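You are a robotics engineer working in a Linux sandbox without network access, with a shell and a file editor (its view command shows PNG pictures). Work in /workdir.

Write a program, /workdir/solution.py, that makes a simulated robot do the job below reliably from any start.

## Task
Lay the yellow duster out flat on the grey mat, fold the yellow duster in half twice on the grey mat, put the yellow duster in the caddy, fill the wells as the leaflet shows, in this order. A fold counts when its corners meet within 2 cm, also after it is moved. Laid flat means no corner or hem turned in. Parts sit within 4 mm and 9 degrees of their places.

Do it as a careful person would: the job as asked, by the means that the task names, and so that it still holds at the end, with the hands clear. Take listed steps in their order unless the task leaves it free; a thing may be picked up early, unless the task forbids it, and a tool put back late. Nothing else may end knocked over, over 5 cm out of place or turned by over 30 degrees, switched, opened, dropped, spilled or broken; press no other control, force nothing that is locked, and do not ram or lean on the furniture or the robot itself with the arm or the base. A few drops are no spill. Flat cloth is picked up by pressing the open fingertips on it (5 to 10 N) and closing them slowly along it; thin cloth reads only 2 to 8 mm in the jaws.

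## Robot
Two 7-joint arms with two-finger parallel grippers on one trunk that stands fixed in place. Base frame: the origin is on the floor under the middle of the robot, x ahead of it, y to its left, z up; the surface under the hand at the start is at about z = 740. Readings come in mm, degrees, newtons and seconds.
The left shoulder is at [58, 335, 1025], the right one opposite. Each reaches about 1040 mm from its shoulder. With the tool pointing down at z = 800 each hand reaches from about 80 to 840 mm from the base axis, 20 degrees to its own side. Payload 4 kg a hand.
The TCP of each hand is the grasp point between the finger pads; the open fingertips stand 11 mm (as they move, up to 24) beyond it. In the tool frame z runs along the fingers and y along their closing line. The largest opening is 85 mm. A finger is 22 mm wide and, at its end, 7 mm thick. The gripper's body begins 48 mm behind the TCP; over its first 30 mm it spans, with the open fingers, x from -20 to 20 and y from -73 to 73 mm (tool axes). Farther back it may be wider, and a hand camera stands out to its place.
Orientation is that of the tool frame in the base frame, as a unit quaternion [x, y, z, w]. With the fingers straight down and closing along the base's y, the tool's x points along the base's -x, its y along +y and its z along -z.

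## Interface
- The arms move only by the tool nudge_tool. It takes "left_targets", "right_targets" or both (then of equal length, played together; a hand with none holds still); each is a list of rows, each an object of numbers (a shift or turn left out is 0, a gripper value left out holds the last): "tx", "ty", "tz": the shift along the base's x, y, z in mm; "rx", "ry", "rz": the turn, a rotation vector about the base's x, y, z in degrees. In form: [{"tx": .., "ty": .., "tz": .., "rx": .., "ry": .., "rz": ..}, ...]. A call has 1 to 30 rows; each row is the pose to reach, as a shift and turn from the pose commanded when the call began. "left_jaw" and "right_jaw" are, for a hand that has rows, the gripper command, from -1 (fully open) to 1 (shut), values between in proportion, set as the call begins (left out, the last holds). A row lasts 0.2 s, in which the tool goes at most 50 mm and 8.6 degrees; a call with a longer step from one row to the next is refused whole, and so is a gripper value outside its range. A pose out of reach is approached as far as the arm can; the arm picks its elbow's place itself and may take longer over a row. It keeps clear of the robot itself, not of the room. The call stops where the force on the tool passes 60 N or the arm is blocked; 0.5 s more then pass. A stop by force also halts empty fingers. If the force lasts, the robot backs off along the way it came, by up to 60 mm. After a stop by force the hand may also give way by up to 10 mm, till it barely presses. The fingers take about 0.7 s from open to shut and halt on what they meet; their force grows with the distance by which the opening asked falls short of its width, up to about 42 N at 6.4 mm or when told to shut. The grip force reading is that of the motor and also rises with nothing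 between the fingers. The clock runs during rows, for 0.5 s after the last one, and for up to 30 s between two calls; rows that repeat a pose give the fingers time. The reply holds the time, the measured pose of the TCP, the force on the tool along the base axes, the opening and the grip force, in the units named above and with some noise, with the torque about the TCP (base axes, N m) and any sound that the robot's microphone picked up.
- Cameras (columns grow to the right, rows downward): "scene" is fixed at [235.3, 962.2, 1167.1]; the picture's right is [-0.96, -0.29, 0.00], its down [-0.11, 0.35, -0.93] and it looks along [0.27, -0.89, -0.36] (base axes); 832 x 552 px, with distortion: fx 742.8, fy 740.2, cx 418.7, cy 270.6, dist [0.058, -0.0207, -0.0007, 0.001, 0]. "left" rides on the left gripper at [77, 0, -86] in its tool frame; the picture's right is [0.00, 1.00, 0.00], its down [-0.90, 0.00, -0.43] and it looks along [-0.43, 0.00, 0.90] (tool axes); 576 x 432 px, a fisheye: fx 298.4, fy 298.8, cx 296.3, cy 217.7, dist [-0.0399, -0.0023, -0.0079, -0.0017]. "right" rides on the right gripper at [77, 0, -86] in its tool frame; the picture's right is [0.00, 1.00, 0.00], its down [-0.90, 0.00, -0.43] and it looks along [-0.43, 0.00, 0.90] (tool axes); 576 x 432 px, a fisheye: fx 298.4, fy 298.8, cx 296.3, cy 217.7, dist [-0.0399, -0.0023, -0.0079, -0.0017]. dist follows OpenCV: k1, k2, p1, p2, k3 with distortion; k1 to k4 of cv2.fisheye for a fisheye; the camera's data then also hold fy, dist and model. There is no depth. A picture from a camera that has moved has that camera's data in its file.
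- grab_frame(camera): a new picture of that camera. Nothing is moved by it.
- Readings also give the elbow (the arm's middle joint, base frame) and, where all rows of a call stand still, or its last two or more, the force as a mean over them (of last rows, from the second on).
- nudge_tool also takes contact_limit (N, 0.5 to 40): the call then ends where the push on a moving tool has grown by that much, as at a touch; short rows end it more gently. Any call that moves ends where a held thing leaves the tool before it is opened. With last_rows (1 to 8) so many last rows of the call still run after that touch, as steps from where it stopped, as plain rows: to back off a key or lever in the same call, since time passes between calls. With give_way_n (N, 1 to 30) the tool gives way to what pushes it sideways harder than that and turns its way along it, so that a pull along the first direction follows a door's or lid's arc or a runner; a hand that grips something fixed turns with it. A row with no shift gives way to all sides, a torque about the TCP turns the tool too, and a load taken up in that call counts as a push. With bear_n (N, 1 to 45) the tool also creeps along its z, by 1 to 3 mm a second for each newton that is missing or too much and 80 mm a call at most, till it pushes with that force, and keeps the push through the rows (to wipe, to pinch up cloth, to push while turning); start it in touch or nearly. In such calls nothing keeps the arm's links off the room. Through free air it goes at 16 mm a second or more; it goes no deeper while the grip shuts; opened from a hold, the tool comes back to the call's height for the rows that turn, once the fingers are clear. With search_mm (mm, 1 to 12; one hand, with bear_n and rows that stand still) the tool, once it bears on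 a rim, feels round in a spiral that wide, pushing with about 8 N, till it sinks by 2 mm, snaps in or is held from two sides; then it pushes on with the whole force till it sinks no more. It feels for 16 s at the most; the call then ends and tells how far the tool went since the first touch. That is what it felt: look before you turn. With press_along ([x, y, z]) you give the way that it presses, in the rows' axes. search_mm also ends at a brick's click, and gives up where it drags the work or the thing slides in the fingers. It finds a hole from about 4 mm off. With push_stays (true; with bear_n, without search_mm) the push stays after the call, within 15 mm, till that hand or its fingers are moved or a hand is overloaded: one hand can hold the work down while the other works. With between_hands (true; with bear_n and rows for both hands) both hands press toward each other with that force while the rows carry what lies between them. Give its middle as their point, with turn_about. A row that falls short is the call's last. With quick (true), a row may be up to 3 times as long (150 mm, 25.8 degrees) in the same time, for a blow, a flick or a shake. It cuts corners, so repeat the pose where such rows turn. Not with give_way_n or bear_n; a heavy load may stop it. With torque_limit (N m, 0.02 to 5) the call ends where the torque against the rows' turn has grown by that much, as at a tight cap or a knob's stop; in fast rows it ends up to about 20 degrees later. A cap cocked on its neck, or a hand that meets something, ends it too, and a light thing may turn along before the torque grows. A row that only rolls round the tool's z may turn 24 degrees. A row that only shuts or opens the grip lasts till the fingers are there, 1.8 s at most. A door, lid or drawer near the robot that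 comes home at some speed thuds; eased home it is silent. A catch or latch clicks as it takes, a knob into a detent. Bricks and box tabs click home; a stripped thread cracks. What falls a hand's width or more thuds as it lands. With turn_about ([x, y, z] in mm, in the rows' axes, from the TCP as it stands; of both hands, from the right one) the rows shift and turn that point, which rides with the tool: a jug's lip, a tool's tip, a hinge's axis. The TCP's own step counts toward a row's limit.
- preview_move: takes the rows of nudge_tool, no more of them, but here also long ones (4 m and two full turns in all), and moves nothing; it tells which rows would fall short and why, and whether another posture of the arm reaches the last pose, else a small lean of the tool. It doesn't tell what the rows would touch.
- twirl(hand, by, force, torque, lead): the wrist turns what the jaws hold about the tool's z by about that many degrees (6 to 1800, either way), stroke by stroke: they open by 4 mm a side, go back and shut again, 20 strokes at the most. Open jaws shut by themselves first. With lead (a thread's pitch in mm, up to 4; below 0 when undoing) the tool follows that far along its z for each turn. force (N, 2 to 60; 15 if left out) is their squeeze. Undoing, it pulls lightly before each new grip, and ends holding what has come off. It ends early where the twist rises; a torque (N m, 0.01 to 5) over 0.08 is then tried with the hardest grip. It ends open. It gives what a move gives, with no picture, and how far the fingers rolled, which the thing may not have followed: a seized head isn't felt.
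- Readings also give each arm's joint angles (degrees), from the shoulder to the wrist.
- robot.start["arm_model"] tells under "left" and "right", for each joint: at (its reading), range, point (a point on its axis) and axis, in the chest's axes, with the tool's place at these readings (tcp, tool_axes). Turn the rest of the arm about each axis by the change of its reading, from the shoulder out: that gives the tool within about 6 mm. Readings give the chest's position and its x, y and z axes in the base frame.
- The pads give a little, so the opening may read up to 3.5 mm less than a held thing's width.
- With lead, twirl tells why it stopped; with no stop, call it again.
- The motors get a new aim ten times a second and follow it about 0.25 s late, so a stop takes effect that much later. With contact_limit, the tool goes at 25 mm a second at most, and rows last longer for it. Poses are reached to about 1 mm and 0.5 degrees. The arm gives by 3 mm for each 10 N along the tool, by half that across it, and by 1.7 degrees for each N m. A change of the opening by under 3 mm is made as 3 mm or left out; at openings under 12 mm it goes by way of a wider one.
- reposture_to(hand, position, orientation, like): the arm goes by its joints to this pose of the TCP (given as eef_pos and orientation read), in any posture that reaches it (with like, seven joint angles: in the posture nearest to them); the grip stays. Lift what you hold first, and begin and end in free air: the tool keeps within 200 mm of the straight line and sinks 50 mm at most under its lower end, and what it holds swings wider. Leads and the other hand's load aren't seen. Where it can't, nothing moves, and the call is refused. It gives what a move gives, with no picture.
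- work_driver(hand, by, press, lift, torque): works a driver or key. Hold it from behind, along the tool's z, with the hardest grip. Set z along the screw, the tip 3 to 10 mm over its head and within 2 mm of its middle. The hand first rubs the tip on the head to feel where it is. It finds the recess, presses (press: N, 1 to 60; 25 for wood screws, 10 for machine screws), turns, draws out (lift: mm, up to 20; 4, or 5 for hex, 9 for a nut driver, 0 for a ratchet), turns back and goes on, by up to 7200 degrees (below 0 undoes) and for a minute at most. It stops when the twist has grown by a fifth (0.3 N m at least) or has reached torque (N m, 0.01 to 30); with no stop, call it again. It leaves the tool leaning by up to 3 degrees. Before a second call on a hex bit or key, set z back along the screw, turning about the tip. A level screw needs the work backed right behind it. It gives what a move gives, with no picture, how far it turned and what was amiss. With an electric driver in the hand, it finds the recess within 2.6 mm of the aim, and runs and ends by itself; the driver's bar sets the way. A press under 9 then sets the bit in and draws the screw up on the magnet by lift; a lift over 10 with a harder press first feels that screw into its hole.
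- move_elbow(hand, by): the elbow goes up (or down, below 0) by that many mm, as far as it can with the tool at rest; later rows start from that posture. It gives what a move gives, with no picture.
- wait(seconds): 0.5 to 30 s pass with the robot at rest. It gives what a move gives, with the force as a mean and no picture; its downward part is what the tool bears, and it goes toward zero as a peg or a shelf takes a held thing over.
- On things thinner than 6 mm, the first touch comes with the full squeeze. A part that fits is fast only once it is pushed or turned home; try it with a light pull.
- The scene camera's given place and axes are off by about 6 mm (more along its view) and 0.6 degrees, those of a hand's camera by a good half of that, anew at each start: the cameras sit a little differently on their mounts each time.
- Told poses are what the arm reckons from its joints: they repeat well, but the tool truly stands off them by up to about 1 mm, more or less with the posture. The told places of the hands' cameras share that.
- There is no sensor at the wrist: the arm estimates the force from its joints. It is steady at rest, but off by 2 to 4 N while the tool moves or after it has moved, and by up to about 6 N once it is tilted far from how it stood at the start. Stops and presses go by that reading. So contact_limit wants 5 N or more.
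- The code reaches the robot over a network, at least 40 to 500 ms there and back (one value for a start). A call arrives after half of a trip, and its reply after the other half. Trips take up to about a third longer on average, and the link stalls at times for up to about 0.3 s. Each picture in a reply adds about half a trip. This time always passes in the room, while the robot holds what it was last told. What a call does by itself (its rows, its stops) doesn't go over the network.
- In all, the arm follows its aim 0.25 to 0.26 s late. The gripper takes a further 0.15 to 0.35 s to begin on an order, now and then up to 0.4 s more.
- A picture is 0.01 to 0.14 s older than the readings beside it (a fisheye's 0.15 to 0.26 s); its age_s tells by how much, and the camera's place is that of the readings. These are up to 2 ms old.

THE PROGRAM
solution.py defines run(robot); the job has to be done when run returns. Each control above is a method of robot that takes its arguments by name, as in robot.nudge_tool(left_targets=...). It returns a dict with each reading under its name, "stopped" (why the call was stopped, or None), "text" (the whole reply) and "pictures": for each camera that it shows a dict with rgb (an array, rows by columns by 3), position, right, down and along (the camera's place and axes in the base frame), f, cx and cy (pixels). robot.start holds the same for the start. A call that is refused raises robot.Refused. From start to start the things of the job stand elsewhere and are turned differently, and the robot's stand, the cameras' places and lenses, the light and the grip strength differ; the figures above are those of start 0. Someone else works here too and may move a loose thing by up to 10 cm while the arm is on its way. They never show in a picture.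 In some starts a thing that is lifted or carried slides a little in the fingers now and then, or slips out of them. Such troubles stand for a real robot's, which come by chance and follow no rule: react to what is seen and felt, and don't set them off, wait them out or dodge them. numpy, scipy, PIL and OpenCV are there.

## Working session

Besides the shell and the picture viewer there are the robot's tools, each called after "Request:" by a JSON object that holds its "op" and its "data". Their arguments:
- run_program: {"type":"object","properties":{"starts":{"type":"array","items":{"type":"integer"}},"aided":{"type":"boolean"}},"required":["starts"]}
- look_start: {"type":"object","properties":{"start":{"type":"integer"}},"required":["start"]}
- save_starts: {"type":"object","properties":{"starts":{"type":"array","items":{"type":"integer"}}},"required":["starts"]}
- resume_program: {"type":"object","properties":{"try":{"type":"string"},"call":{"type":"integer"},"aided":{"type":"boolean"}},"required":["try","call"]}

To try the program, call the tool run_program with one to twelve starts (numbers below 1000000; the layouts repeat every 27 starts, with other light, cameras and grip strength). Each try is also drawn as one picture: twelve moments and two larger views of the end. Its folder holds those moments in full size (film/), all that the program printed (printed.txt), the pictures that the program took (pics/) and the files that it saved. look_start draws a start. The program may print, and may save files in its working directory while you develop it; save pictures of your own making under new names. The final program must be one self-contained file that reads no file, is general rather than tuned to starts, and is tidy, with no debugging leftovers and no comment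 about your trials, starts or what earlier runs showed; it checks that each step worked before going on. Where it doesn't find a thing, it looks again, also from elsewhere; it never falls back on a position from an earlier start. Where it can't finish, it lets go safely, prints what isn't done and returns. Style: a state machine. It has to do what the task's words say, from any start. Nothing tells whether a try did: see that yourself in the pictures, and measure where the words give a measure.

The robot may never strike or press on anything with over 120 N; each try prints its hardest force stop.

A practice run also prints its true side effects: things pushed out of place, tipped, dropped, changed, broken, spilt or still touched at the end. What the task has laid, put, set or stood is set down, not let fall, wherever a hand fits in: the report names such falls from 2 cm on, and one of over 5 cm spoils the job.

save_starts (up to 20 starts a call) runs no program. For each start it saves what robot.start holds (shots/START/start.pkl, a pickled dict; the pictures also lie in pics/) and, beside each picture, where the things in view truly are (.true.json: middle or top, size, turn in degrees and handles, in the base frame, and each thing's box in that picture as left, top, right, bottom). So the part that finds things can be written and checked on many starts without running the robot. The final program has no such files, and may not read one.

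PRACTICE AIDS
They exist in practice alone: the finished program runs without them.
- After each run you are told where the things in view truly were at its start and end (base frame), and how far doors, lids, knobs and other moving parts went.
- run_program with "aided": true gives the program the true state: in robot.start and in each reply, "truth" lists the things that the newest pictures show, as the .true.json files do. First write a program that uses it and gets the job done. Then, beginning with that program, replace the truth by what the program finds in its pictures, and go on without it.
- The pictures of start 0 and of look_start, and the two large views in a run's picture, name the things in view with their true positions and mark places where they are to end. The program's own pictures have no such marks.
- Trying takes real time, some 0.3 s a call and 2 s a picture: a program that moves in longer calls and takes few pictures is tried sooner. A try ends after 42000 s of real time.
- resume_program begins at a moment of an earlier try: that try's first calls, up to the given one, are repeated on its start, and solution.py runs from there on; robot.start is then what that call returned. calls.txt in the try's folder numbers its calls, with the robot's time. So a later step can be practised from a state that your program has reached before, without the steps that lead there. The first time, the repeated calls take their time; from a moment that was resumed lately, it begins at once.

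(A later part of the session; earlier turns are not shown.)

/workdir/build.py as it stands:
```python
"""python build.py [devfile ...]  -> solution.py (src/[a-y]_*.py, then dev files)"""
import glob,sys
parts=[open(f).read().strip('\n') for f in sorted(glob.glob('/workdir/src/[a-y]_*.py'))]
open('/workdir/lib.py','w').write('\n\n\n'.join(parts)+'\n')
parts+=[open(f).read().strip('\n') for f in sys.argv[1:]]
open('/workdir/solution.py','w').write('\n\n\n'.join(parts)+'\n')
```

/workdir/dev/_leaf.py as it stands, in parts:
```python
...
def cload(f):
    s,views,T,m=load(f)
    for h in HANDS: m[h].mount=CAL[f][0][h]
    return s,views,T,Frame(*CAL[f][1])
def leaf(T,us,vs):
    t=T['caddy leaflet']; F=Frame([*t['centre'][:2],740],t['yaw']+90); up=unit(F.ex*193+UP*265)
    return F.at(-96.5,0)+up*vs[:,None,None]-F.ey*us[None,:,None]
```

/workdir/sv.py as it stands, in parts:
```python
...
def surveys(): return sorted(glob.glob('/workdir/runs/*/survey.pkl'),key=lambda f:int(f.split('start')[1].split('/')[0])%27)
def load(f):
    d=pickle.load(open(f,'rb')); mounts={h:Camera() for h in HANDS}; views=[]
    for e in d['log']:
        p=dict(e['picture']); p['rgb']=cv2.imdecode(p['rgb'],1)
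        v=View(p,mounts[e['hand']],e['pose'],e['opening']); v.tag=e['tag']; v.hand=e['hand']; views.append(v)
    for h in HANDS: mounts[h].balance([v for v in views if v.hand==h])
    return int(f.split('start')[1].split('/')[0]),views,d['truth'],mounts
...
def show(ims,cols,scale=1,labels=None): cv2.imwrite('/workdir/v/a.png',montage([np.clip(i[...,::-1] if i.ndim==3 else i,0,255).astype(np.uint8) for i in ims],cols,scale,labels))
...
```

```bash
cd /workdir; cat src/h_cloth.py
```

```text
# ---------------------------------------------------------------- handling the duster

PINCH = 46.0
GATHER = 38.0
DRAG, HEM_LEAN, HEM_INSET, SPINE_INSET, SEQ, STOW = 25, 18, 2, 3, 0, 0
GRIPS = {LEFT: np.array([23.0, -23, 0]), RIGHT: np.array([-20.0, -30, 0])}
PLEATS = {LEFT: -45, RIGHT: 0}
LEANS = {LEFT: (10, 50), RIGHT: (10, 44)}
CORNER_WAYS = np.array([toward(angle) for angle in (-45, 45, 135, 225)])
PRESS = {"bear_n": 7, "press_along": [0, 0, -1]}
SIGN = {LEFT: 1, RIGHT: -1}


def pad_at(point, tool, opening, outward):
    """The pose that has the outer pad's end over the point, the finger's lowest edge at its height."""
    across = tool[:, 1] * np.sign(tool[:, 1] @ outward)
    lift = max(0.0, -7 * across[2]) + 11 * abs(tool[2, 0])
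    return point - tool[:, 2] * tip_length(opening) - across * opening / 2 + UP * lift, tool


def way_off_rim(site, point, wanted):
    """The tug at the point, nearest to the wanted one, that leaves the site all on the mat or all off it."""
    def beyond(points):
        over = np.abs(points[..., :2]) - MAT_HALF
        return np.where(over.max(-1) > 0, norm(np.maximum(over, 0)), over.max(-1))

    for size, angle in itertools.product(range(0, 61, 6), range(0, 360, 30)):
        by, margin = wanted + size * toward(angle), 5 if size else 0
        track = beyond(point + np.linspace(0, 1, 20)[:, None] * by)
        climbs = ((track[1:] < 14) & (track[1:] < track[:-1] - 0.01) & (track[:-1] > 0)).any()
        if not climbs and (beyond(site + by).min() > 9 + margin or beyond(site + by).max() < -5 - margin):
            return by
    return wanted


class ClothHands(Rig):
    """The grips for cloth."""

    def press(self, hands):
        for _ in range(4):
            self.hold(hands, rows=3, **PRESS)
            if all(self.force(hand)[2] > PRESS["bear_n"] - 2.5 for hand in hands):
                return
        raise Setback("the fingertips found nothing to press on")

    def check_grip(self, hands, least=0.6):
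        for hand in hands:
            if self.opening(hand) < least:
                raise Setback(f"the {hand} hand does not hold the duster")

    def touch(self, places, opening):
        """Bring the fingertips down on the places, which are points with tools, and press."""
        self.go({hand: [tips_on(point + UP * z, tool, opening) for z in (30, 2)] for hand, (point, tool) in places.items()})
        self.press(places)

    def ease(self, hands):
        """Rise until the fingertips are just clear."""
        heights = {hand: self.pose(hand)[0][2] + 1.2 for hand in hands}
        for _ in range(6):
            pressing = [hand for hand in hands if self.pose(hand)[0][2] < heights[hand]]
            if pressing:
                self.nudge({hand: [{"tz": 3.0}] for hand in pressing})

    def tighten(self, hands):
        """Shut again those fingers that have halted short of their full squeeze."""
        weak = [hand for hand in hands if self.squeeze(hand) < 12]
        for opening in (5, 0) if weak else ():
            self.hold(weak, dict.fromkeys(weak, opening))

    def pinch(self, places, opening, steps=0, order=None):
        """Press the open fingertips on the cloth and close them slowly along it."""
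        self.touch(places, opening)
        for hands in order or [places]:
            for gap in np.linspace(opening, 13, steps + 1)[1:]:
                self.hold(places, dict.fromkeys(hands, gap), **PRESS)
            self.hold(places, dict.fromkeys(hands, 0), rows=2, **PRESS)
        self.ease(places)
        self.tighten(places)

    def wipe(self, shifts, jaws=None):
        """Slide the fingertips along the cloth, pressing on it."""
        count = int(max(norm(by) for by in shifts.values()) / 8) + 1
        shares = np.minimum(np.arange(1, count + 2) / count, 1)[:30]
        self.nudge({hand: [{"tx": by[0] * k, "ty": by[1] * k} for k in shares] for hand, by in shifts.items()}, jaws, **PRESS)

    def tug(self, tugs):
        """Drag the top layer with the shut fingertips. Each hand has a point and a shift."""
        places, other = {}, None
        for hand, (point, by) in sorted(tugs.items(), reverse=True):
            outward = unit(level(point - self.arms[hand].shoulder))
            tools = [attitude(180 - 70 * SIGN[hand], lean * outward) for lean in range(0, 46, 5)]
            tool = self.roomy(hand, tools, lambda tool: [tips_on(point + k * by + UP * 50, tool, 0) for k in (0, 1)], 8, other)
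            places[hand], other = (point, tool), tips_on(point + by / 2 + UP * 25, tool, 0)
        self.fly({hand: tips_on(point + UP * 40, tool, 0) for hand, (point, tool) in places.items()}, dict.fromkeys(tugs, 0), TABLE_Z + 90)
        self.touch(places, 0)
        self.wipe({hand: by for hand, (_, by) in tugs.items()})
        self.rise(tugs, 50)

    def rise(self, hands, height):
        self.nudge({hand: [{"tz": height * k} for k in (0.3, 1.0)] for hand in hands})

    def scoop(self, hand, edge, inward, yaw):
        """Lift the cloth's edge with one finger, and shut on it."""
        def path(*steps):
            return {hand: [pad_at(edge + inward * way + UP * z, attitude(yaw, inward * lean), opening, -inward)
                           for way, z, lean, opening in steps]}

        self.fly({hand: path((-12, 40, 12, 48))[hand][0]}, {hand: 48})
        self.go(path((-12, 1, 12, 48)), step=8)
        self.go(path((2, 1, 12, 48), (8, 5, 12, 48), (20, 14, 12, 48), (26, 15, 12, 48)), step=2)
        for step in ((26, 14, 7, 34), (26, 12, 2, 22), (26, 11, 0, 14), (26, 11, 0, 0)):
            self.move(path(step), {hand: step[3]}, step=3, swing=3)
        self.tighten([hand])
        self.check_grip([hand], 1.0)

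    def carry(self, paths, **options):
        """Move with the cloth in the hands, and check that it is still there."""
        stopped = self.move(paths, **{"swing": 5, **options})
        self.check_grip(paths)
        if stopped:
            raise Setback(f"a move with the duster was stopped: {stopped}")


class DusterSteps:
    """The states that bring the duster from the table into the caddy."""

    def park(self, *hands):
        self.rig.fly({hand: (self.mat.at(-80, SIGN[hand] * 290, 240), self.mat.tool(180 - SIGN[hand] * 50)) for hand in hands})

    def see_mat_top(self, x, y):
        """The duster on the mat, seen by the left hand from more places until its whole outline is known."""
        self.park(RIGHT)
        views = []
        for shift in ((0, 20), (0, -35), (0, 85), (-80, 0), (80, 0)):
            self.rig.fly({LEFT: self.rig.viewpoint(LEFT, self.mat.at(x + shift[0], y + shift[1]), 90, 380)}, {LEFT: 4})
            views.append(self.rig.look(LEFT))
            patch = Patch(views, self.mat, (-300, 300), (-300, 300))
            if patch.is_edge.all():
                break
        return patch

    def find_duster(self):
        """Look for the duster beside the mat, from more places until its left corners are seen."""
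        views, aim = [], self.mat.at(160, -310)
        for yaw, distance in ((290, 400), (200, 400), (120, 400), (200, 480)):
            views.append(self.rig.look_at(RIGHT, aim, yaw, distance))
            try:
                patch = Patch(views[::-1], self.mat, (-300, 600), (-620, 300), -3)
            except Setback:
                aim = self.mat.at(0, -150)
                continue
            aim = self.mat.world(patch.centre)
            if all(corner is not None for corner in patch.corners()[1:3]) and patch.is_edge.mean() > 0.85:
                self.duster = patch
                return self.clear_corners
        raise Setback("the duster's corners were not found")

    def left_edge(self):
        """The duster's left corners by the hand that takes them, and that edge's frame."""
        far, near = self.duster.corners()[1:3]
        return {LEFT: near, RIGHT: far}, Frame([0, 0, 0], heading(far - near))

    def corner_pose(self, hand, point, turned, other=None):
        """The pose at a corner, the left edge being turned so far; the hand leans as little as its room allows."""
        way = toward(self.mat.yaw + turned + PLEATS[hand])
        poses = [tips_on(point, attitude(heading(way) + 180, lean * way), 0) for lean in range(*LEANS[hand], 2)]
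        return self.rig.roomy(hand, poses, lambda pose: [pose], 8, other)

    def corner_paths(self, steps):
        """Both hands' poses for steps that give each hand's point and how far the left edge is turned."""
        right = [self.corner_pose(RIGHT, points[RIGHT], turned) for points, turned in steps]
        left = [self.corner_pose(LEFT, points[LEFT], turned, other) for (points, turned), other in zip(steps, right)]
        return {LEFT: left, RIGHT: right}

    def clear_corners(self):
        """Tug a corner aside if it is too far away, or if its pinch would lie across the mat's rim."""
        corners, edge = self.left_edge()

        def in_reach(pull):
            return all(self.rig.arms[hand].slack(self.corner_pose(hand, self.mat.world(
                corner + edge.world(GRIPS[hand]) - edge.ex * pull), edge.yaw)) > 4 for hand, corner in corners.items())

        pull = 0 if in_reach(0) else next((pull + 25 for pull in range(10, 200, 10) if in_reach(pull)), 0)
        for hand, corner in corners.items():
            site = corner + edge.world([GRIPS[hand] + toward(PLEATS[hand] + 90) * across * (GATHER / 2 + 7) - [drawn, 0, 0]
                                        for across in (-1, 0, 1) for drawn in (0, 14 * (hand == RIGHT))])
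            point = corner + edge.at(SIGN[hand] * 14, -14)
            by = way_off_rim(site, point, -edge.ex * pull * (hand == LEFT))
            if norm(by) > 0:
                self.rig.tug({RIGHT: (self.mat.world(point + UP * 3), by @ self.mat.axes)})
                return self.find_duster
        return self.lay_flat

    def pinch_corner(self, hand, corner, edge, tool):
        """Look at the corner again from close by, then pinch it."""
        rig, mat = self.rig, self.mat
        behind = mat.world(corner + edge.world(GRIPS[hand])) - tool @ [20, 0, 65]
        rig.fly({hand: tips_on(behind + UP * 15, tool, GATHER)}, {hand: GATHER}, TABLE_Z + 90)
        near = [(value - 70, value + 70) for value in corner[:2]]
        seen = Patch([rig.look(hand)], mat, *near, corner[2]).corner(edge.yaw + 90 + 45 * SIGN[hand])
        if seen is None or norm(seen - corner) > 35:
            raise Setback("the duster's corner is not where it was")
        point = mat.world(seen + edge.world(GRIPS[hand]))
        rig.pinch({hand: (point + UP * 2, tool)}, GATHER)
        rig.check_grip([hand], 1.0)
        return point

    def lay_flat(self):
        """Pinch the two left corners, let the duster hang out beside the mat and draw it down onto it."""
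        rig, mat = self.rig, self.mat
        corners, edge = self.left_edge()
        above = self.corner_paths([({hand: mat.world(corners[hand] + edge.world(GRIPS[hand])) + UP * 30 for hand in HANDS}, edge.yaw)])
        rig.fly({RIGHT: self.corner_pose(RIGHT, mat.world(corners[RIGHT] + [-30, -60, 100]), edge.yaw)}, height=TABLE_Z + 120)
        grips = {LEFT: self.pinch_corner(LEFT, corners[LEFT], edge, above[LEFT][0][1])}
        grips[RIGHT] = self.pinch_corner(RIGHT, corners[RIGHT] - edge.ex * GATHER / 3, edge, above[RIGHT][0][1])

        outward = {LEFT: toward(mat.yaw + 135), RIGHT: mat.ey}
        ends = {hand: mat.world(GRIPS[hand] + [-SIGN[hand] * DUSTER / 2, DUSTER / 2, 1]) - outward[hand] * GATHER / 2 for hand in HANDS}
        hung = {hand: ends[hand] - mat.ey * 280 + UP * (mat.local(ends[hand])[1] + 160) for hand in HANDS}

        def short_of(points, *ways):
            return [({hand: points[hand] - mat.ey * back + UP * z for hand in HANDS}, 0) for back, z in ways]

        rig.carry(self.corner_paths([({hand: grips[hand] + (hung[hand] - grips[hand]) * [t, t, t ** 0.7] for hand in HANDS},
                                      edge.yaw * (1 - t)) for t in np.linspace(0, 1, 9)[1:]]), step=25)
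        rig.carry(self.corner_paths(short_of(hung, (-20, -30)) + short_of(ends, (50, 60), (-25, 30))), step=20)
        rig.carry(self.corner_paths(short_of(ends, (-46, 8))), step=8)
        rig.hold(HANDS, dict.fromkeys(HANDS, GATHER))
        rig.rise(HANDS, 50)
        self.stretches = 0
        return self.check_flat

    def note(self, *a):
        pass

    def peek(self):
        pass

    def check_flat(self):
        """Go on to fold if the duster lies square and flat."""
        self.duster = patch = self.see_mat_top(-10, (30, 0, 15)[min(self.stretches, 2)])
        corners = patch.corners(0)
        if any(corner is None for corner in corners):
            raise Setback("a corner of the duster is hidden")
        sides = norm(np.roll(corners, -1, 0) - corners)
        self.note(sides.round(), patch.hollows(corners).round(), round(patch.area / DUSTER ** 2, 3))
        if self.stretches > 1 and min(sides) > DUSTER - 10 and max(patch.hollows(corners)) < 15 and np.abs(corners).max() < MAT_HALF - 12:
            return self.fold_once
        return self.stretch

    def stretch(self):
        """Draw the two corners of a side to their places. The first pull, at the right side, unrolls the left hem."""
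        corners = self.duster.corners(0)
        gaps = level(CORNER_WAYS * (DUSTER / np.sqrt(2) + 1) - corners)
        sides = [{LEFT: 3, RIGHT: 0}, {LEFT: 2, RIGHT: 1}, {LEFT: 2, RIGHT: 3}, {LEFT: 1, RIGHT: 0}]
        if self.stretches == 0:
            gaps[:, 1] -= 18
        pair = sides[self.stretches] if self.stretches < 2 else max(
            sides, key=lambda pair: sum(norm(gaps[k]) + gaps[k] @ CORNER_WAYS[k] for k in pair.values()))
        self.stretches += 1
        self.rig.tug({hand: (self.mat.world(corners[k] - CORNER_WAYS[k] * 18), gaps[k] @ self.mat.axes) for hand, k in pair.items()})
        return self.check_flat

    def double(self, grips, tools, way, hems, order=None, opening=PINCH):
        """Pinch both ends of a crease, let the halves hang from it, and lay them down along the way.

        Grips and way are in the mat's frame; the hems come to lie that far along the way.
        """
        rig, mat = self.rig, self.mat
        across = np.abs(np.cross(way, UP))
        crease = grips[LEFT] - grips[RIGHT]
        apart = np.sign(crease @ across)
        askew = turn(UP * wrap(heading(crease) - heading(across * apart)))
        places = {hand: (mat.world(grips[hand]), askew @ tools[hand]) for hand in HANDS}
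        rig.fly({hand: tips_on(point + UP * 50, tool, opening) for hand, (point, tool) in places.items()}, dict.fromkeys(HANDS, opening))
        rig.pinch(places, opening, int(opening / 6.5), order)
        self.peek()
        for attempt in range(3):
            rig.rise(HANDS, 25)
            lost = [hand for hand in HANDS if rig.opening(hand) < 1.0]
            self.note("lost", lost, rig.opening(LEFT), rig.opening(RIGHT))
            if not lost:
                break
            rig.nudge({hand: [{"tz": 0.0 if hand in lost else -22.0}] * 2 for hand in HANDS}, dict.fromkeys(lost, opening))
            again = {hand: (places[hand][0] - 6 * (attempt + 1) * SIGN[hand] * unit(crease) @ mat.axes, places[hand][1]) for hand in lost}
            rig.pinch(again, opening, int(opening / 6.5))
            self.peek()
        sides = {hand: grips[hand] @ across for hand in HANDS}

        def path(*steps):
            poses = {LEFT: [], RIGHT: []}
            for (along, z), hand in itertools.product(steps, (RIGHT, LEFT)):
                point = mat.world(way * (hems + along) + across * sides[hand] + UP * z)
                choices = [tips_on(point, turn(np.cross(UP, lean * way @ mat.axes)) @ tools[hand], 0) for lean in (12, 18, 6, 24, 0, 30, -6, -12)]
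                poses[hand].append(rig.roomy(hand, choices, lambda pose: [pose], 4, poses[RIGHT][-1] if hand == LEFT else None))
            return poses

        hung = (-20 - DRAG, 150)
        rig.carry({hand: [(rig.pose(hand)[0] + UP * 45, rig.pose(hand)[1])] + poses for hand, poses in path(hung).items()}, step=20)
        pulls = []
        while len(pulls) < 6 and (len(pulls) < 2 or pulls[-1] < pulls[0] + 1.5) and max(pulls, default=0) < 3.5:
            sides = {hand: sides[hand] + 1.5 * apart * SIGN[hand] for hand in HANDS}
            rig.carry(path(hung))
            pulls.append((rig.force(RIGHT) - rig.force(LEFT)) @ (across @ mat.axes) * apart / 2)
        self.note("pulls", np.round(pulls, 1))
        self.peek()
        rig.carry(path((-DRAG, 136), (22 - DRAG, 116), (64 - DRAG, 76), (110 - DRAG, 28), (126 - DRAG, 10), (126, 9)), step=10)
        self.peek()
        rig.move(path((134, 12)), dict.fromkeys(HANDS, 22), step=4)
        rig.go(path((162, 16), (166, 80)), step=10)

    def fold_once(self):
        """Fold by the middles of the side edges. The far half comes on top, the hems to the mat's middle."""
        patch = self.duster
        corners = patch.corners()
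        middles = {LEFT: (corners[1] + corners[2]) / 2, RIGHT: (corners[0] + corners[3]) / 2}
        for hand, middle in middles.items():
            middle[1] = SIGN[hand] * (patch.extent(90 * SIGN[hand], middle[0] - 35, middle[0] + 35) - 14)
        self.double(middles, {LEFT: self.mat.tool(90), RIGHT: self.mat.tool(270)}, np.array([-1.0, 0, 0]), 0)
        return self.check_strip

    def check_strip(self):
        """Go on to the second fold if the halves of the strip cover each other."""
        self.duster = patch = self.see_mat_top(-75, 0)
        hem = patch.extent(0, -100, 100)
        left, right = patch.extent(90, hem - 24, hem - 16), -patch.extent(270, hem - 24, hem - 16)
        self.note("strip", round(left), round(right), [round(patch.extent(0, y - 10, y + 10)) for y in (right + 15, (left + right) / 2, left - 15)],
                  [round(-patch.extent(180, y - 10, y + 10)) for y in (right + 15, (left + right) / 2, left - 15)])
        if self.stretches < 10:
            self.stretches = 10
            by = self.mat.ey * 5 - self.mat.ex * 11
            self.rig.tug({LEFT: (self.mat.at(hem - 65, left - 35, 3), by), RIGHT: (self.mat.at(hem - 65, right + 35, 3), by)})
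            return self.check_strip
        return self.fold_twice

    def fold_twice(self):
        """Fold by the middles of the spine and the hems. There the lower hem stands out, and is pinched."""
        patch = self.duster
        far = patch.extent(0, -100, 100)
        y = (patch.extent(90, far - 30, far - 20) - patch.extent(270, far - 30, far - 20)) / 2 + 2
        grips = {LEFT: np.array([SPINE_INSET - patch.extent(180, y - 20, y + 20), y, 3]),
                 RIGHT: np.array([patch.extent(0, y - 20, y + 20) - HEM_INSET, y, 1])}
        self.note("grips", grips[LEFT].round(), grips[RIGHT].round())
        tools = {LEFT: self.mat.tool(0), RIGHT: self.mat.tool(180, -HEM_LEAN)}
        self.double(grips, tools, np.array([0, 1.0, 0]), np.clip(-self.mat.origin[1] - 130, -120, -40),
                    [[RIGHT], [LEFT]] if SEQ == 1 else None, 78 if SEQ == 2 else PINCH)
        return self.check_packet

    def check_packet(self):
        self.duster = self.see_mat_top(-75, 30)
        return self.stow

    def stow(self):
        return (self.stow_by_corner, self.stow_by_fold)[STOW]()

    def stow_by_corner(self):
        rig, mat, bay, patch = self.rig, self.mat, self.bay, self.duster
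        x, y, _ = patch.centre
        rig.fly({LEFT: rig.viewpoint(LEFT, mat.at(x - 75, y + 75), 135, 220)}, {LEFT: 84})
        patch = Patch([rig.look(LEFT)], mat, (-300, 300), (-300, 300), 8)
        corner = np.array([-patch.extent(180, y + 10, y + 45), patch.extent(90, x - 45, x - 10), 0])
        inward = toward(-45)
        self.note("corner", corner.round())
        grip, tool = corner + inward * 25, mat.tool(135)
        rig.fly({LEFT: tips_on(mat.world(grip) + UP * 60, tool, 84)})
        rig.pinch({LEFT: (mat.world(grip), tool)}, 84, 10)
        self.peek()
        rig.carry({LEFT: [tips_at(mat.world(grip + inward * way + UP * z), tool) for way, z in ((5, 40),)]}, step=12)
        self.peek()
        rig.carry({LEFT: [tips_at(mat.world(grip + inward * way + UP * z), tool) for way, z in ((30, 100), (70, 165), (80, 235))]}, step=12)
        self.peek()

        def path(*steps):
            return {LEFT: [tips_at(bay.world(-inward * way + UP * z), bay.tool(135)) for way, z in steps]}

        rig.carry(path((-105, 235), (-105, 190)), step=20)
        self.peek()
        rig.carry(path((-80, 165), (-30, 120), (30, 65), (68, 22), (88, 6)), step=10)
        self.peek()
        rig.hold([LEFT], {LEFT: 45})
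        rig.go(path((88, 120)), step=12)
        return self.check_stowed

    def stow_by_fold(self):
        rig, mat, bay, patch = self.rig, self.mat, self.bay, self.duster
        x, y, _ = patch.centre
        rig.fly({LEFT: rig.viewpoint(LEFT, mat.at(x, y + 75), 180, 220)}, {LEFT: 50})
        patch = Patch([rig.look(LEFT)], mat, (-300, 300), (-300, 300), 12)
        fold = mat.at(x, patch.extent(90, x - 15, x + 15))
        self.note("fold", mat.local(fold).round())

        def reach(way, z, opening, lean=45):
            return {LEFT: pad_at(fold - mat.ey * way + UP * z, mat.tool(180, 0, -lean), opening, mat.ey)}

        rig.fly(reach(-15, 50, 50))
        rig.go(reach(-15, 1, 50), step=12)
        rig.go(reach(4, 1, 50), step=4)
        self.peek()
        for opening in (42, 34, 26, 18, 10, 0):
            rig.move(reach(4, 1 + (50 - opening) / 12, opening), {LEFT: opening}, step=2)
        rig.tighten([LEFT])
        self.peek()
        rig.carry({LEFT: tips_at(fold + UP * 45, mat.tool(180, 0, -45))}, step=10)
        self.peek()

        def path(*steps):
            return {LEFT: [tips_at(bay.at(0, y, z), bay.tool(180, 0, -lean)) for y, z, lean in steps]}

        rig.carry(path((-120, 48, 45), (-20, 48, 35)), step=12)
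        self.peek()
        rig.carry(path((50, 35, 20), (72, 14, 10)), step=10)
        self.peek()
        rig.move(path((72, 20, 10)), {LEFT: 20}, step=4)
        rig.go(path((78, 45, 10), (84, 120, 0)), step=12)
        return self.check_stowed

    def check_stowed(self):
        self.rig.look_at(LEFT, self.bay.origin, 90, 300)
        return None
```

```bash
cd /workdir; for f in dev/log.py dev/var.py dev/resume.py dev/t1.py dev/_leaf.py dev/_v.py sv.py dev/survey.py dev/starts.py; do echo "## $f"; cat $f; done; ls dev; ls runs | tail -5
```

```text
## dev/log.py
# dev logging
import pickle, functools, os
LOG=open('log.txt','w'); TRUTH={}; VIEWS=[]
def log(*a): print(*a,file=LOG,flush=True)
def note(r):
    for t in r.get('truth') or []: TRUTH[t['name']+('_top' if 'top' in t else '')]=t
class Spy:
    def __init__(s,robot): s.r=robot; s.start=robot.start; s.Refused=robot.Refused; s.n=0; note(robot.start)
    def __getattr__(s,name):
        def f(**k):
            r=getattr(s.r,name)(**k); s.n+=1; note(r)
            if name=='grab_frame': log(s.n,'look',k['camera'],rel())
            elif name!='preview_move':
                hs=[h for h in HANDS if h+'_targets' in k or k.get('hand')==h]
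                log(s.n,name[:5],'t%.0f'%r['time'],*['%s p%s F%s w%.1f g%.0f q%s'%(h[0],np.round(r[h+'_eef_pos']).astype(int).tolist(),np.round(r[h+'_wrist_force']).astype(int).tolist(),r[h+'_width'],r[h+'_grip_force'],np.round(r[h+'_joint angles']).astype(int).tolist()) for h in hs],r['stopped'] or '',r.get('sound') or '')
            return r
        return f
def rel():
    if 'yellow duster' not in TRUTH or 'grey mat' not in TRUTH: return ''
    t=TRUTH['grey mat']; m=JOB.mat if JOB and JOB.mat else Frame([*t['centre'][:2],744],wrap(t['yaw']+90)); d=TRUTH['yellow duster']
    return '%s top %d open %.2f'%(np.round(m.local(d['own_corners'])).astype(int).tolist(),d['top_z']-744,d['lies_open'])
JOB=None
log(os.getcwd())
Job.note=lambda self,*a: log('#>',*a)
Job.peek=lambda self: self.rig.robot.grab_frame(camera='left')
def traced(f):
    @functools.wraps(f)
    def g(self,*a,**k):
        log('##',f.__name__,self.rig.robot.n,rel())
        pickle.dump(dict(state=f.__name__,cameras={h:(c.mount,c.gains) for h,c in self.rig.cameras.items()},mat=self.mat and (self.mat.origin,self.mat.yaw)),open('state.pkl','wb'))
        try: return f(self,*a,**k)
        except Setback as e: log('!!',f.__name__,e); raise
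    return g
for name in 'survey find_duster clear_corners lay_flat check_flat stretch fold_once check_strip fold_twice check_packet stow check_stowed find_bottles fetch insert check_wells finish recover'.split():
    if hasattr(Job,name): setattr(Job,name,traced(getattr(Job,name)))
_view=Rig.view
def view(self,hand,picture):
    p=dict(picture); p['rgb']=cv2.imencode('.png',p['rgb'])[1]
    pickle.dump(dict(hand=hand,picture=p,pose=self.pose(hand),opening=self.opening(hand),truth=dict(TRUTH),mount=self.cameras[hand].mount,gains=self.cameras[hand].gains),open('view%03d%s.pkl'%(self.robot.n,hand[0]),'wb'))
    return _view(self,hand,picture)
Rig.view=view
def run(robot):
    global JOB
    JOB=Job(Spy(robot)); JOB.run(); log('## end',JOB.rig.robot.n,rel())
## dev/var.py
START=int(os.getcwd().split('start')[-1]) if 'start' in os.getcwd() else 0
K={s:k for k,s in enumerate(STARTS)}.get(START,0)
SEQ=K%3; HEM_LEAN=(18,11)[K//3%2]; STOW=K//6%2
log('## var',SEQ,HEM_LEAN,STOW)
_stow=Job.stow
def stow(self):
    t=TRUTH['caddy']; c=Frame([*t['centre'][:2],746],wrap(t['yaw']+45,0)%90-45); self.bay=Frame(c.at(-49,0),c.yaw); log('#> bay',self.mat.local(self.bay.origin).round(),round(c.yaw-self.mat.yaw))
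    return _stow(self)
Job.stow=stow
## dev/resume.py
# resume harness: FROM = run number; then(job) gives the first state
def run(robot):
    global JOB
    n=int(os.getcwd().split('start')[-1]); s=pickle.load(open(f'/workdir/runs/{FROM}_start{n}/state.pkl','rb'))
    spy=Spy(robot); first=pickle.load(open('/workdir/shots/0/start.pkl','rb'))
    spy.start={'arm_model':first['arm_model'],'chest position':first['chest position'],**robot.start,'pictures':first['pictures']}
    JOB=job=Job(spy); job.mat=Frame(*s['mat'])
    for h,(mount,gains) in s['cameras'].items(): job.rig.cameras[h].mount,job.rig.cameras[h].gains=mount,gains
    if 'left_eef_pos' not in robot.start: job.rig.call('wait',seconds=0.5)
    job.survey=lambda: then(job)
    job.run(); log('## end',job.rig.robot.n,rel())
## dev/t1.py
FROM='083'
def then(job):
    rig,mat=job.rig,job.mat
    def corner():
        p=Patch([rig.look_at(LEFT,mat.at(-120,-110),90,200)],mat,(-200,-30),(-200,-30)); d=p.outline@CORNER_WAYS[3]; return p.outline[d>d.max()-5].mean(0)
    c=corner(); rig.tug({LEFT:(mat.world(c-CORNER_WAYS[3]*6),-CORNER_WAYS[3]@mat.axes*30)})
    c=corner(); rig.tug({LEFT:(mat.world(c-CORNER_WAYS[3]*16),(CORNER_WAYS[3]*214-c*[1,1,0])@mat.axes)})
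    c=corner(); rig.tug({LEFT:(mat.world(c-CORNER_WAYS[3]*22),CORNER_WAYS[3]@mat.axes*30),RIGHT:(mat.at(60,-100,2),mat.ex)})
    corner()
## dev/_leaf.py
from sv import *
def calib(f):
    s,views,T,m=load(f); mat=guess_mat([v for v in views if v.tag=='start'])
    mat=fit_mat([v for v in views if v.tag in('start','mat')],mat,list(m.values())); return s,views,T,mat
import os
if not os.path.exists('dev/calib.pkl'):
    out={}
    for f in surveys():
        s,views,T,mat=calib(f); out[f]={v.hand:v.camera.mount for v in views},(mat.origin,mat.yaw)
    pickle.dump(out,open('dev/calib.pkl','wb'))
CAL=pickle.load(open('dev/calib.pkl','rb'))
def cload(f):
    s,views,T,m=load(f)
    for h in HANDS: m[h].mount=CAL[f][0][h]
    return s,views,T,Frame(*CAL[f][1])
def leaf(T,us,vs):
    t=T['caddy leaflet']; F=Frame([*t['centre'][:2],740],t['yaw']+90); up=unit(F.ex*193+UP*265)
    return F.at(-96.5,0)+up*vs[:,None,None]-F.ey*us[None,:,None]
## dev/_v.py
from sv import *
def topview(f,xs=(-260,220),ys=(-260,220),z=1,s=1.0,truth=True):
    import os
    v=loadv(f); m=loadmat(os.path.dirname(f))
    X=np.arange(xs[1],xs[0],-s); Y=np.arange(ys[1],ys[0],-s)
    im,=v.sample(grid(m,X,Y,z),v.rgb); im=np.ascontiguousarray(np.clip(im,0,255).astype(np.uint8))
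    if truth and 'yellow duster' in v.truth:
        for k,c in enumerate(m.local(v.truth['yellow duster']['own_corners'])):
            p=(int((ys[1]-c[1])/s),int((xs[1]-c[0])/s)); cv2.circle(im,p,2,(255,0,0),-1); cv2.putText(im,str(k),(p[0]+3,p[1]-3),0,0.4,(255,0,0))
    return im
import re
def after(run,start,state,k=0):
    """first view file after the k-th entry of a state"""
    d=f'runs/{run}_start{start}'; L=open(d+'/log.txt').read().split('\n')
    idx=[i for i,l in enumerate(L) if l.startswith('## '+state+' ')]
    if not idx or k>=len(idx): return None
    for l in L[idx[k]:]:
        m=re.match(r'(\d+) look (\w)',l)
        if m and glob.glob(f'{d}/view{int(m[1]):03d}{m[2]}.pkl'): return f'{d}/view{int(m[1]):03d}{m[2]}.pkl'
def starts(run): return sorted(int(d.split('start')[1]) for d in glob.glob(f'runs/{run}_start*'))
def pic(run,start,state,k=0,j=0):
    """the j-th picture after the k-th entry of a state"""
    d=f'runs/{run}_start{start}'; L=open(d+'/log.txt').read().split('\n')
    idx=[i for i,l in enumerate(L) if l.startswith('## '+state+' ')]
    fs=sorted(glob.glob(d+'/pics/*t.png')); total=sum(bool(re.match(r'\d+ look',l)) for l in L)
    n=sum(bool(re.match(r'\d+ look',l)) for l in L[:idx[k]])+j
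    return cv2.imread(fs[len(fs)-total+n])[...,::-1]
## sv.py
import glob,pickle,cv2,numpy as np
from lib import *
from mont import montage
np.set_printoptions(precision=2,suppress=True,linewidth=170)
def surveys(): return sorted(glob.glob('/workdir/runs/*/survey.pkl'),key=lambda f:int(f.split('start')[1].split('/')[0])%27)
def load(f):
    d=pickle.load(open(f,'rb')); mounts={h:Camera() for h in HANDS}; views=[]
    for e in d['log']:
        p=dict(e['picture']); p['rgb']=cv2.imdecode(p['rgb'],1)
        v=View(p,mounts[e['hand']],e['pose'],e['opening']); v.tag=e['tag']; v.hand=e['hand']; views.append(v)
    for h in HANDS: mounts[h].balance([v for v in views if v.hand==h])
    return int(f.split('start')[1].split('/')[0]),views,d['truth'],mounts
def tframe(T,name='grey mat',z=744):
    t=T[name]; return Frame([*t['centre'][:2],z],wrap(t['yaw']+90))
def show(ims,cols,scale=1,labels=None): cv2.imwrite('/workdir/v/a.png',montage([np.clip(i[...,::-1] if i.ndim==3 else i,0,255).astype(np.uint8) for i in ims],cols,scale,labels))
def loadv(f):
    e=pickle.load(open(f,'rb')); c=Camera(); c.mount=e['mount']; c.gains=e['gains']; p=dict(e['picture']); p['rgb']=cv2.imdecode(p['rgb'],1)
    v=View(p,c,e['pose'],e['opening']); v.truth=e['truth']; v.hand=e['hand']; return v
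def loadmat(d):
    s=pickle.load(open(d+'/state.pkl','rb')); return Frame(*s['mat'])
## dev/survey.py
import pickle, time
def run(robot):
    rig=Rig(robot); T={}
    def note(r):
        for t in r.get('truth') or []: T[t['name']+('_top' if 'top' in t else '')]=t
    note(robot.start); log=[]
    def look(h,tag):
        time.sleep(.5); r=robot.grab_frame(camera=h); note(r); p=dict(r['pictures'][h]); p['rgb']=cv2.imencode('.png',p['rgb'])[1]
        log.append(dict(tag=tag,hand=h,picture=p,pose=rig.pose(h),opening=rig.opening(h),joints=rig.reading[h+'_joint angles']))
    for h in HANDS:
        p=dict(robot.start['pictures'][h]); p['rgb']=cv2.imencode('.png',p['rgb'])[1]
        log.append(dict(tag='start',hand=h,picture=p,pose=rig.pose(h),opening=rig.opening(h),joints=rig.reading[h+'_joint angles']))
    M=np.array(T['grey mat_top']['top']); C=np.array(T['caddy']['centre']); D=np.array(T['yellow duster']['centre'])
    V=rig.viewpoint
    def go(**g):
        s=rig.move(g,unwind=True,step=45,swing=8)
        if s: print('!',s,[(h,rig.reading[h+'_joint angles']) for h in g])
    t=rig.reading['time']
    rig.repose(LEFT,V(LEFT,C,110,330)); t1=rig.reading['time']; look(LEFT,'caddy')
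    rig.repose(RIGHT,V(RIGHT,M,180,400)); t2=rig.reading['time']; look(RIGHT,'mat')
    ey=np.array([0,1.,0]); ex=np.array([1.,0,0])
    go(left=V(LEFT,C+[-90,205,20],90,300,15*ey),right=V(RIGHT,M+[0,-60,0],290,350)); look(LEFT,'b1'); look(RIGHT,'mat')
    go(left=V(LEFT,C+[110,205,20],90,300,15*ey),right=V(RIGHT,D,290,400)); look(LEFT,'b2'); look(RIGHT,'duster')
    go(left=V(LEFT,C+[110,205,20],270,300,-15*ey),right=(np.array([420,-400,1000.]),attitude(180))); look(LEFT,'b3')
    go(left=V(LEFT,C+[-90,205,20],270,300,-15*ey)); look(LEFT,'b4')
    go(left=V(LEFT,C+[100,0,15],270,200)); look(LEFT,'wells')
    go(left=V(LEFT,M,250,400)); look(LEFT,'mat')
    go(left=V(LEFT,M+[0,40,0],135,330)); look(LEFT,'mat')
    go(left=V(LEFT,M,10,400)); look(LEFT,'mat')
    if 0:
        go(left=V(LEFT,M,90,200))
        for w in (70,55,40,25,10,0):
            rig.hold([LEFT],{LEFT:w},4); look(LEFT,'jaw')
        r=robot.preview_move(left_targets=[dict(tx=100),dict(tx=600),dict(tx=100,rz=-170)]); open('preview.txt','w').write(repr(r))
    #print('repose %.0f %.0f total %.0f'%(t1-t,t2-t1,rig.reading['time']))
    pickle.dump(dict(log=log,truth=T),open('survey.pkl','wb'))
## dev/starts.py
STARTS=[271, 285, 277, 273, 282, 287, 294, 293, 276, 279, 272, 275]
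_c.py
_leaf.py
_rim.py
_smoke.py
_v.py
calib.pkl
flat.py
h_cloth_082.py.txt
h_cloth_scoop.py.txt
lay.py
log.py
mats.pkl
mock.py
resume.py
starts.py
survey.py
t1.py
var.py
083_start287
083_start293
083_start294
084_start285
085_start285
```

```bash
cd /workdir; python build.py; python - <<'E'
from dev._leaf import *
fs=surveys(); print(len(fs))
s,views,T,mat=cload(fs[0])
for k,t in T.items(): print(k,{a:b for a,b in t.items() if a not in('box','name')})
ims=[v.rgb for v in views if v.tag in('caddy','b1','b2','b3','b4','wells')]
show(ims,3,1)
E
```

```text
27
yellow duster {'centre': [739.0, -464.0, 741.0], 'corners': [[562.0, -350.0, 744.0], [630.0, -644.0, 738.0], [927.0, -582.0, 741.0], [858.0, -287.0, 742.0]], 'top_z': 746.0, 'own_corners': [[927.0, -582.0, 741.0], [858.0, -287.0, 742.0], [562.0, -350.0, 744.0], [630.0, -644.0, 738.0]], 'lies_open': 1.0}
grey mat_top {'top': [545.0, -169.0, 744.0], 'size': [356.0, 356.0], 'yaw': -91.0}
caddy_top {'top': [466.0, 158.0, 746.0], 'size': [194.0, 200.0], 'yaw': -89.0}
caddy {'centre': [515.0, 159.0, 755.0], 'size': [206.0, 310.0, 30.0], 'yaw': -89.0, 'tilt': 0, 'foot_top_z': [740.0, 770.0]}
silver paint bottle {'centre': [384.0, 324.0, 783.0], 'size': [30.0, 30.0, 74.0], 'yaw': 54.0, 'tilt': 0, 'foot_top_z': [746.0, 820.0]}
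gold paint bottle {'centre': [563.0, 388.0, 783.0], 'size': [30.0, 30.0, 74.0], 'yaw': -92.0, 'tilt': 0, 'foot_top_z': [746.0, 820.0]}
black paint bottle {'centre': [565.0, 322.0, 783.0], 'size': [30.0, 30.0, 74.0], 'yaw': 179.0, 'tilt': 0, 'foot_top_z': [746.0, 820.0]}
white glue bottle {'centre': [426.0, 380.0, 792.0], 'size': [34.0, 34.0, 92.0], 'yaw': -155.0, 'tilt': 0, 'foot_top_z': [746.0, 838.0]}
red paint dauber {'centre': [505.0, 299.0, 776.0], 'size': [22.0, 22.0, 60.0], 'yaw': -138.0, 'tilt': 0, 'foot_top_z': [746.0, 806.0]}
blue paint dauber {'centre': [513.0, 457.0, 751.0], 'size': [22.0, 22.0, 60.0], 'yaw': 176.0, 'tilt': 90, 'foot_top_z': [738.0, 763.0]}
green paint dauber {'centre': [411.0, 445.0, 770.0], 'size': [22.0, 22.0, 60.0], 'yaw': -172.0, 'tilt': 0, 'foot_top_z': [740.0, 800.0]}
orange paint dauber {'centre': [483.0, 378.0, 776.0], 'size': [22.0, 22.0, 60.0], 'yaw': -108.0, 'tilt': 0, 'foot_top_z': [746.0, 806.0]}
bottle board {'centre': [523.0, 361.0, 743.0], 'size': [130.0, 290.0, 6.0], 'yaw': -93.0, 'tilt': 0, 'foot_top_z': [740.0, 746.0]}
grey mat {'centre': [545.0, -169.0, 742.0], 'size': [360.0, 360.0, 4.0], 'yaw': -91.0, 'tilt': 0, 'foot_top_z': [740.0, 744.0]}
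caddy leaflet {'centre': [871.0, 126.0, 873.0], 'size': [420.0, 193.0, 265.0], 'yaw': -99.0, 'tilt': 0, 'foot_top_z': [740.0, 1005.0]}
red painting t-shirt {'centre': [769.0, 737.0, 772.0], 'corners': [[651.0, 690.0, 748.0], [725.0, 639.0, 742.0], [868.0, 808.0, 744.0], [820.0, 838.0, 743.0]], 'top_z': 851.0, 'own_corners': [[764.0, 816.0, 741.0], [773.0, 744.0, 741.0], [671.0, 688.0, 741.0], [846.0, 792.0, 741.0]], 'lies_open': 0.21, 'neck': [747.0, 654.0, 745.0]}
```

View /workdir/v/a.png

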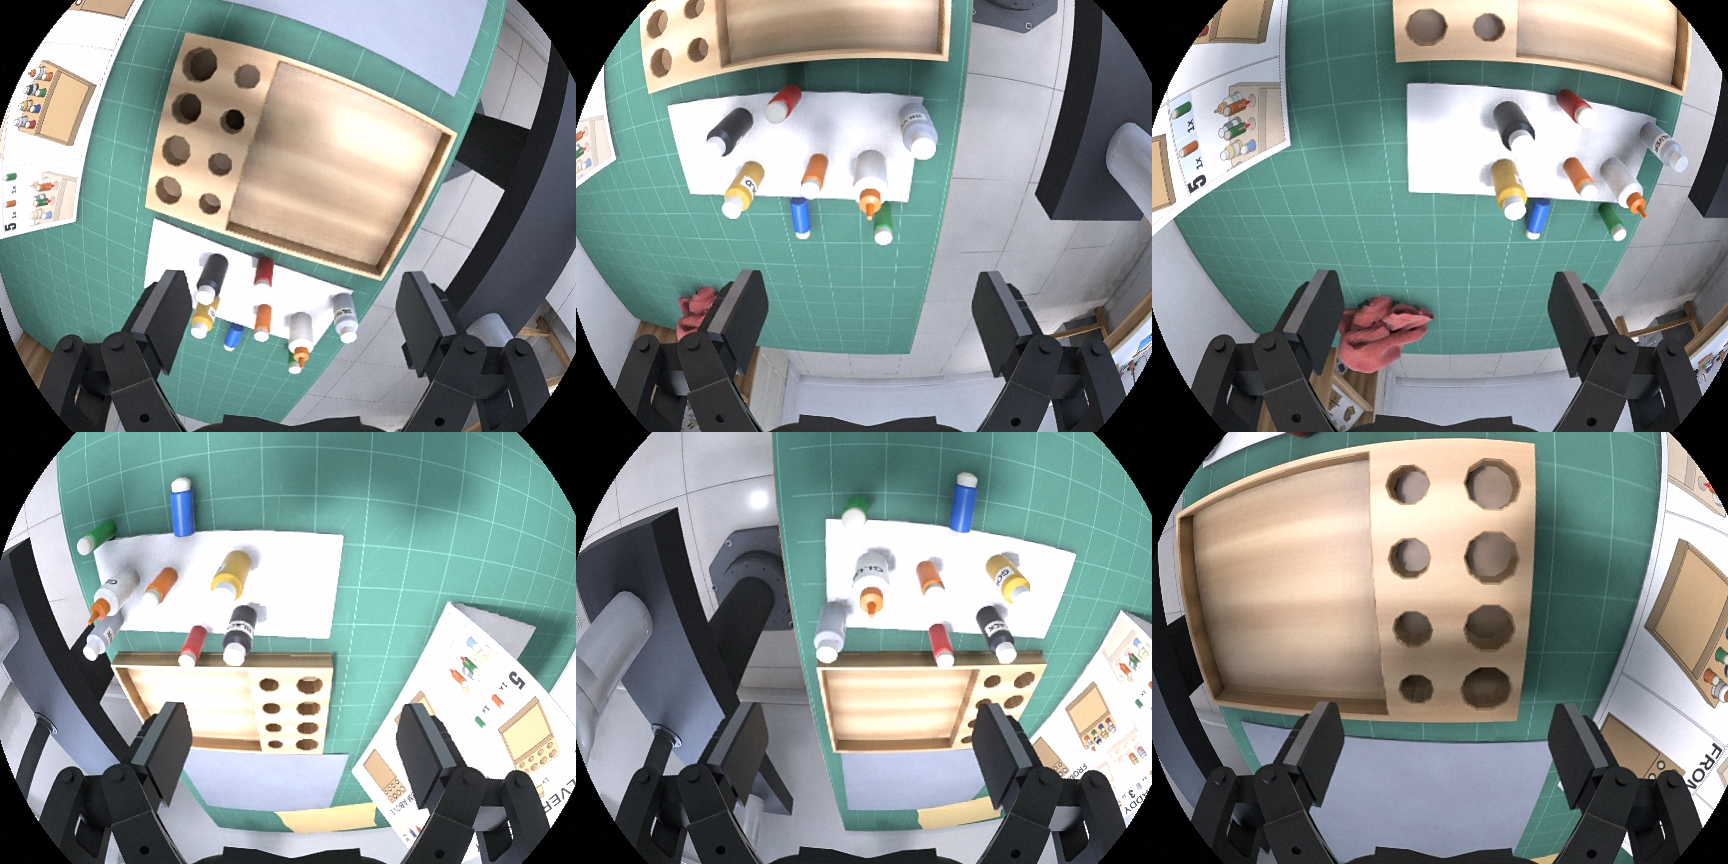

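```bash
cd /workdir; python - <<'E'
from dev._leaf import *
L=pickle.load(open('/tmp/leaf.pkl','rb'))
print(type(L),len(L),np.shape(L[0]) if not isinstance(L,dict) else list(L)[:3])
L=list(L.values()) if isinstance(L,dict) else L
med=np.median(np.array(L),0)
show([med],1,1.3)
E
```

```text
<class 'list'> 27 (670, 860, 3)
```

View /workdir/v/a.png

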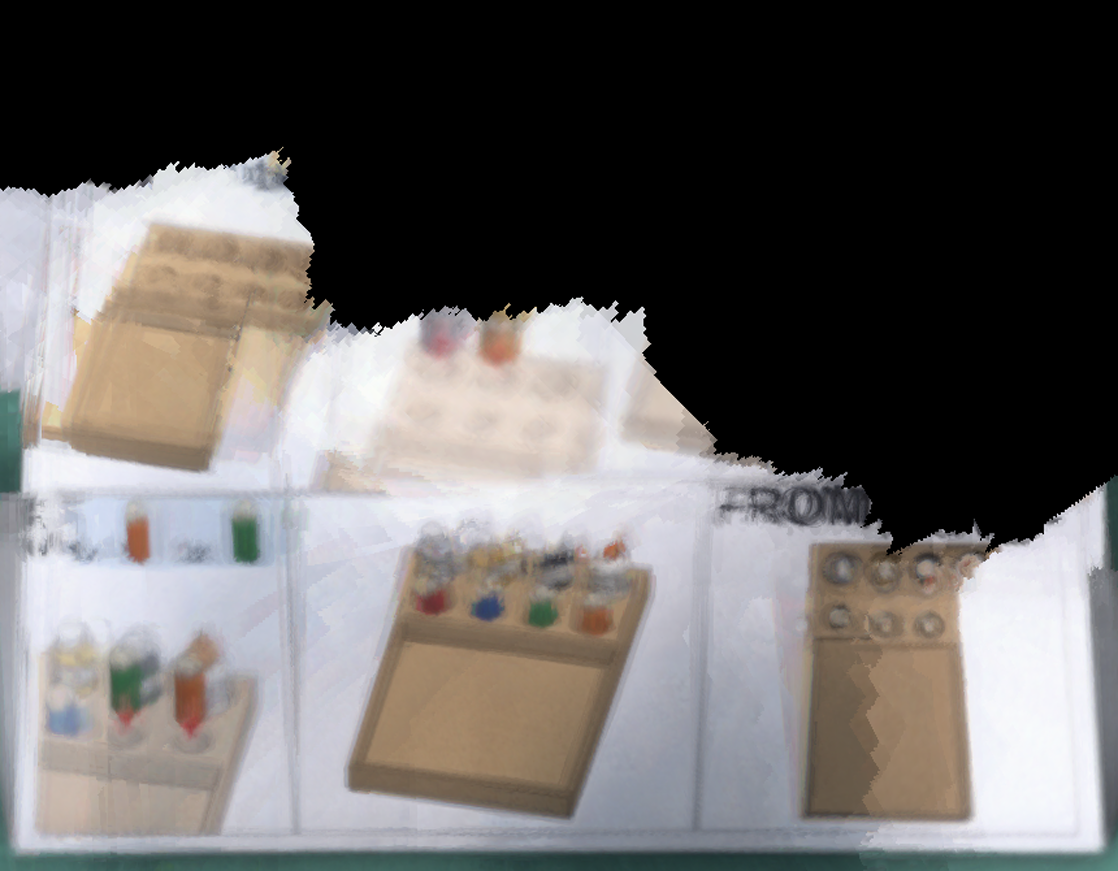

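```bash
cd /workdir; python - <<'E'
from dev._leaf import *
L=pickle.load(open('/tmp/leaf.pkl','rb'))
show([l[360:520,270:540] for l in L],6,1.1,[str(i) for i in range(27)])
E
```

```text
(no output)
```

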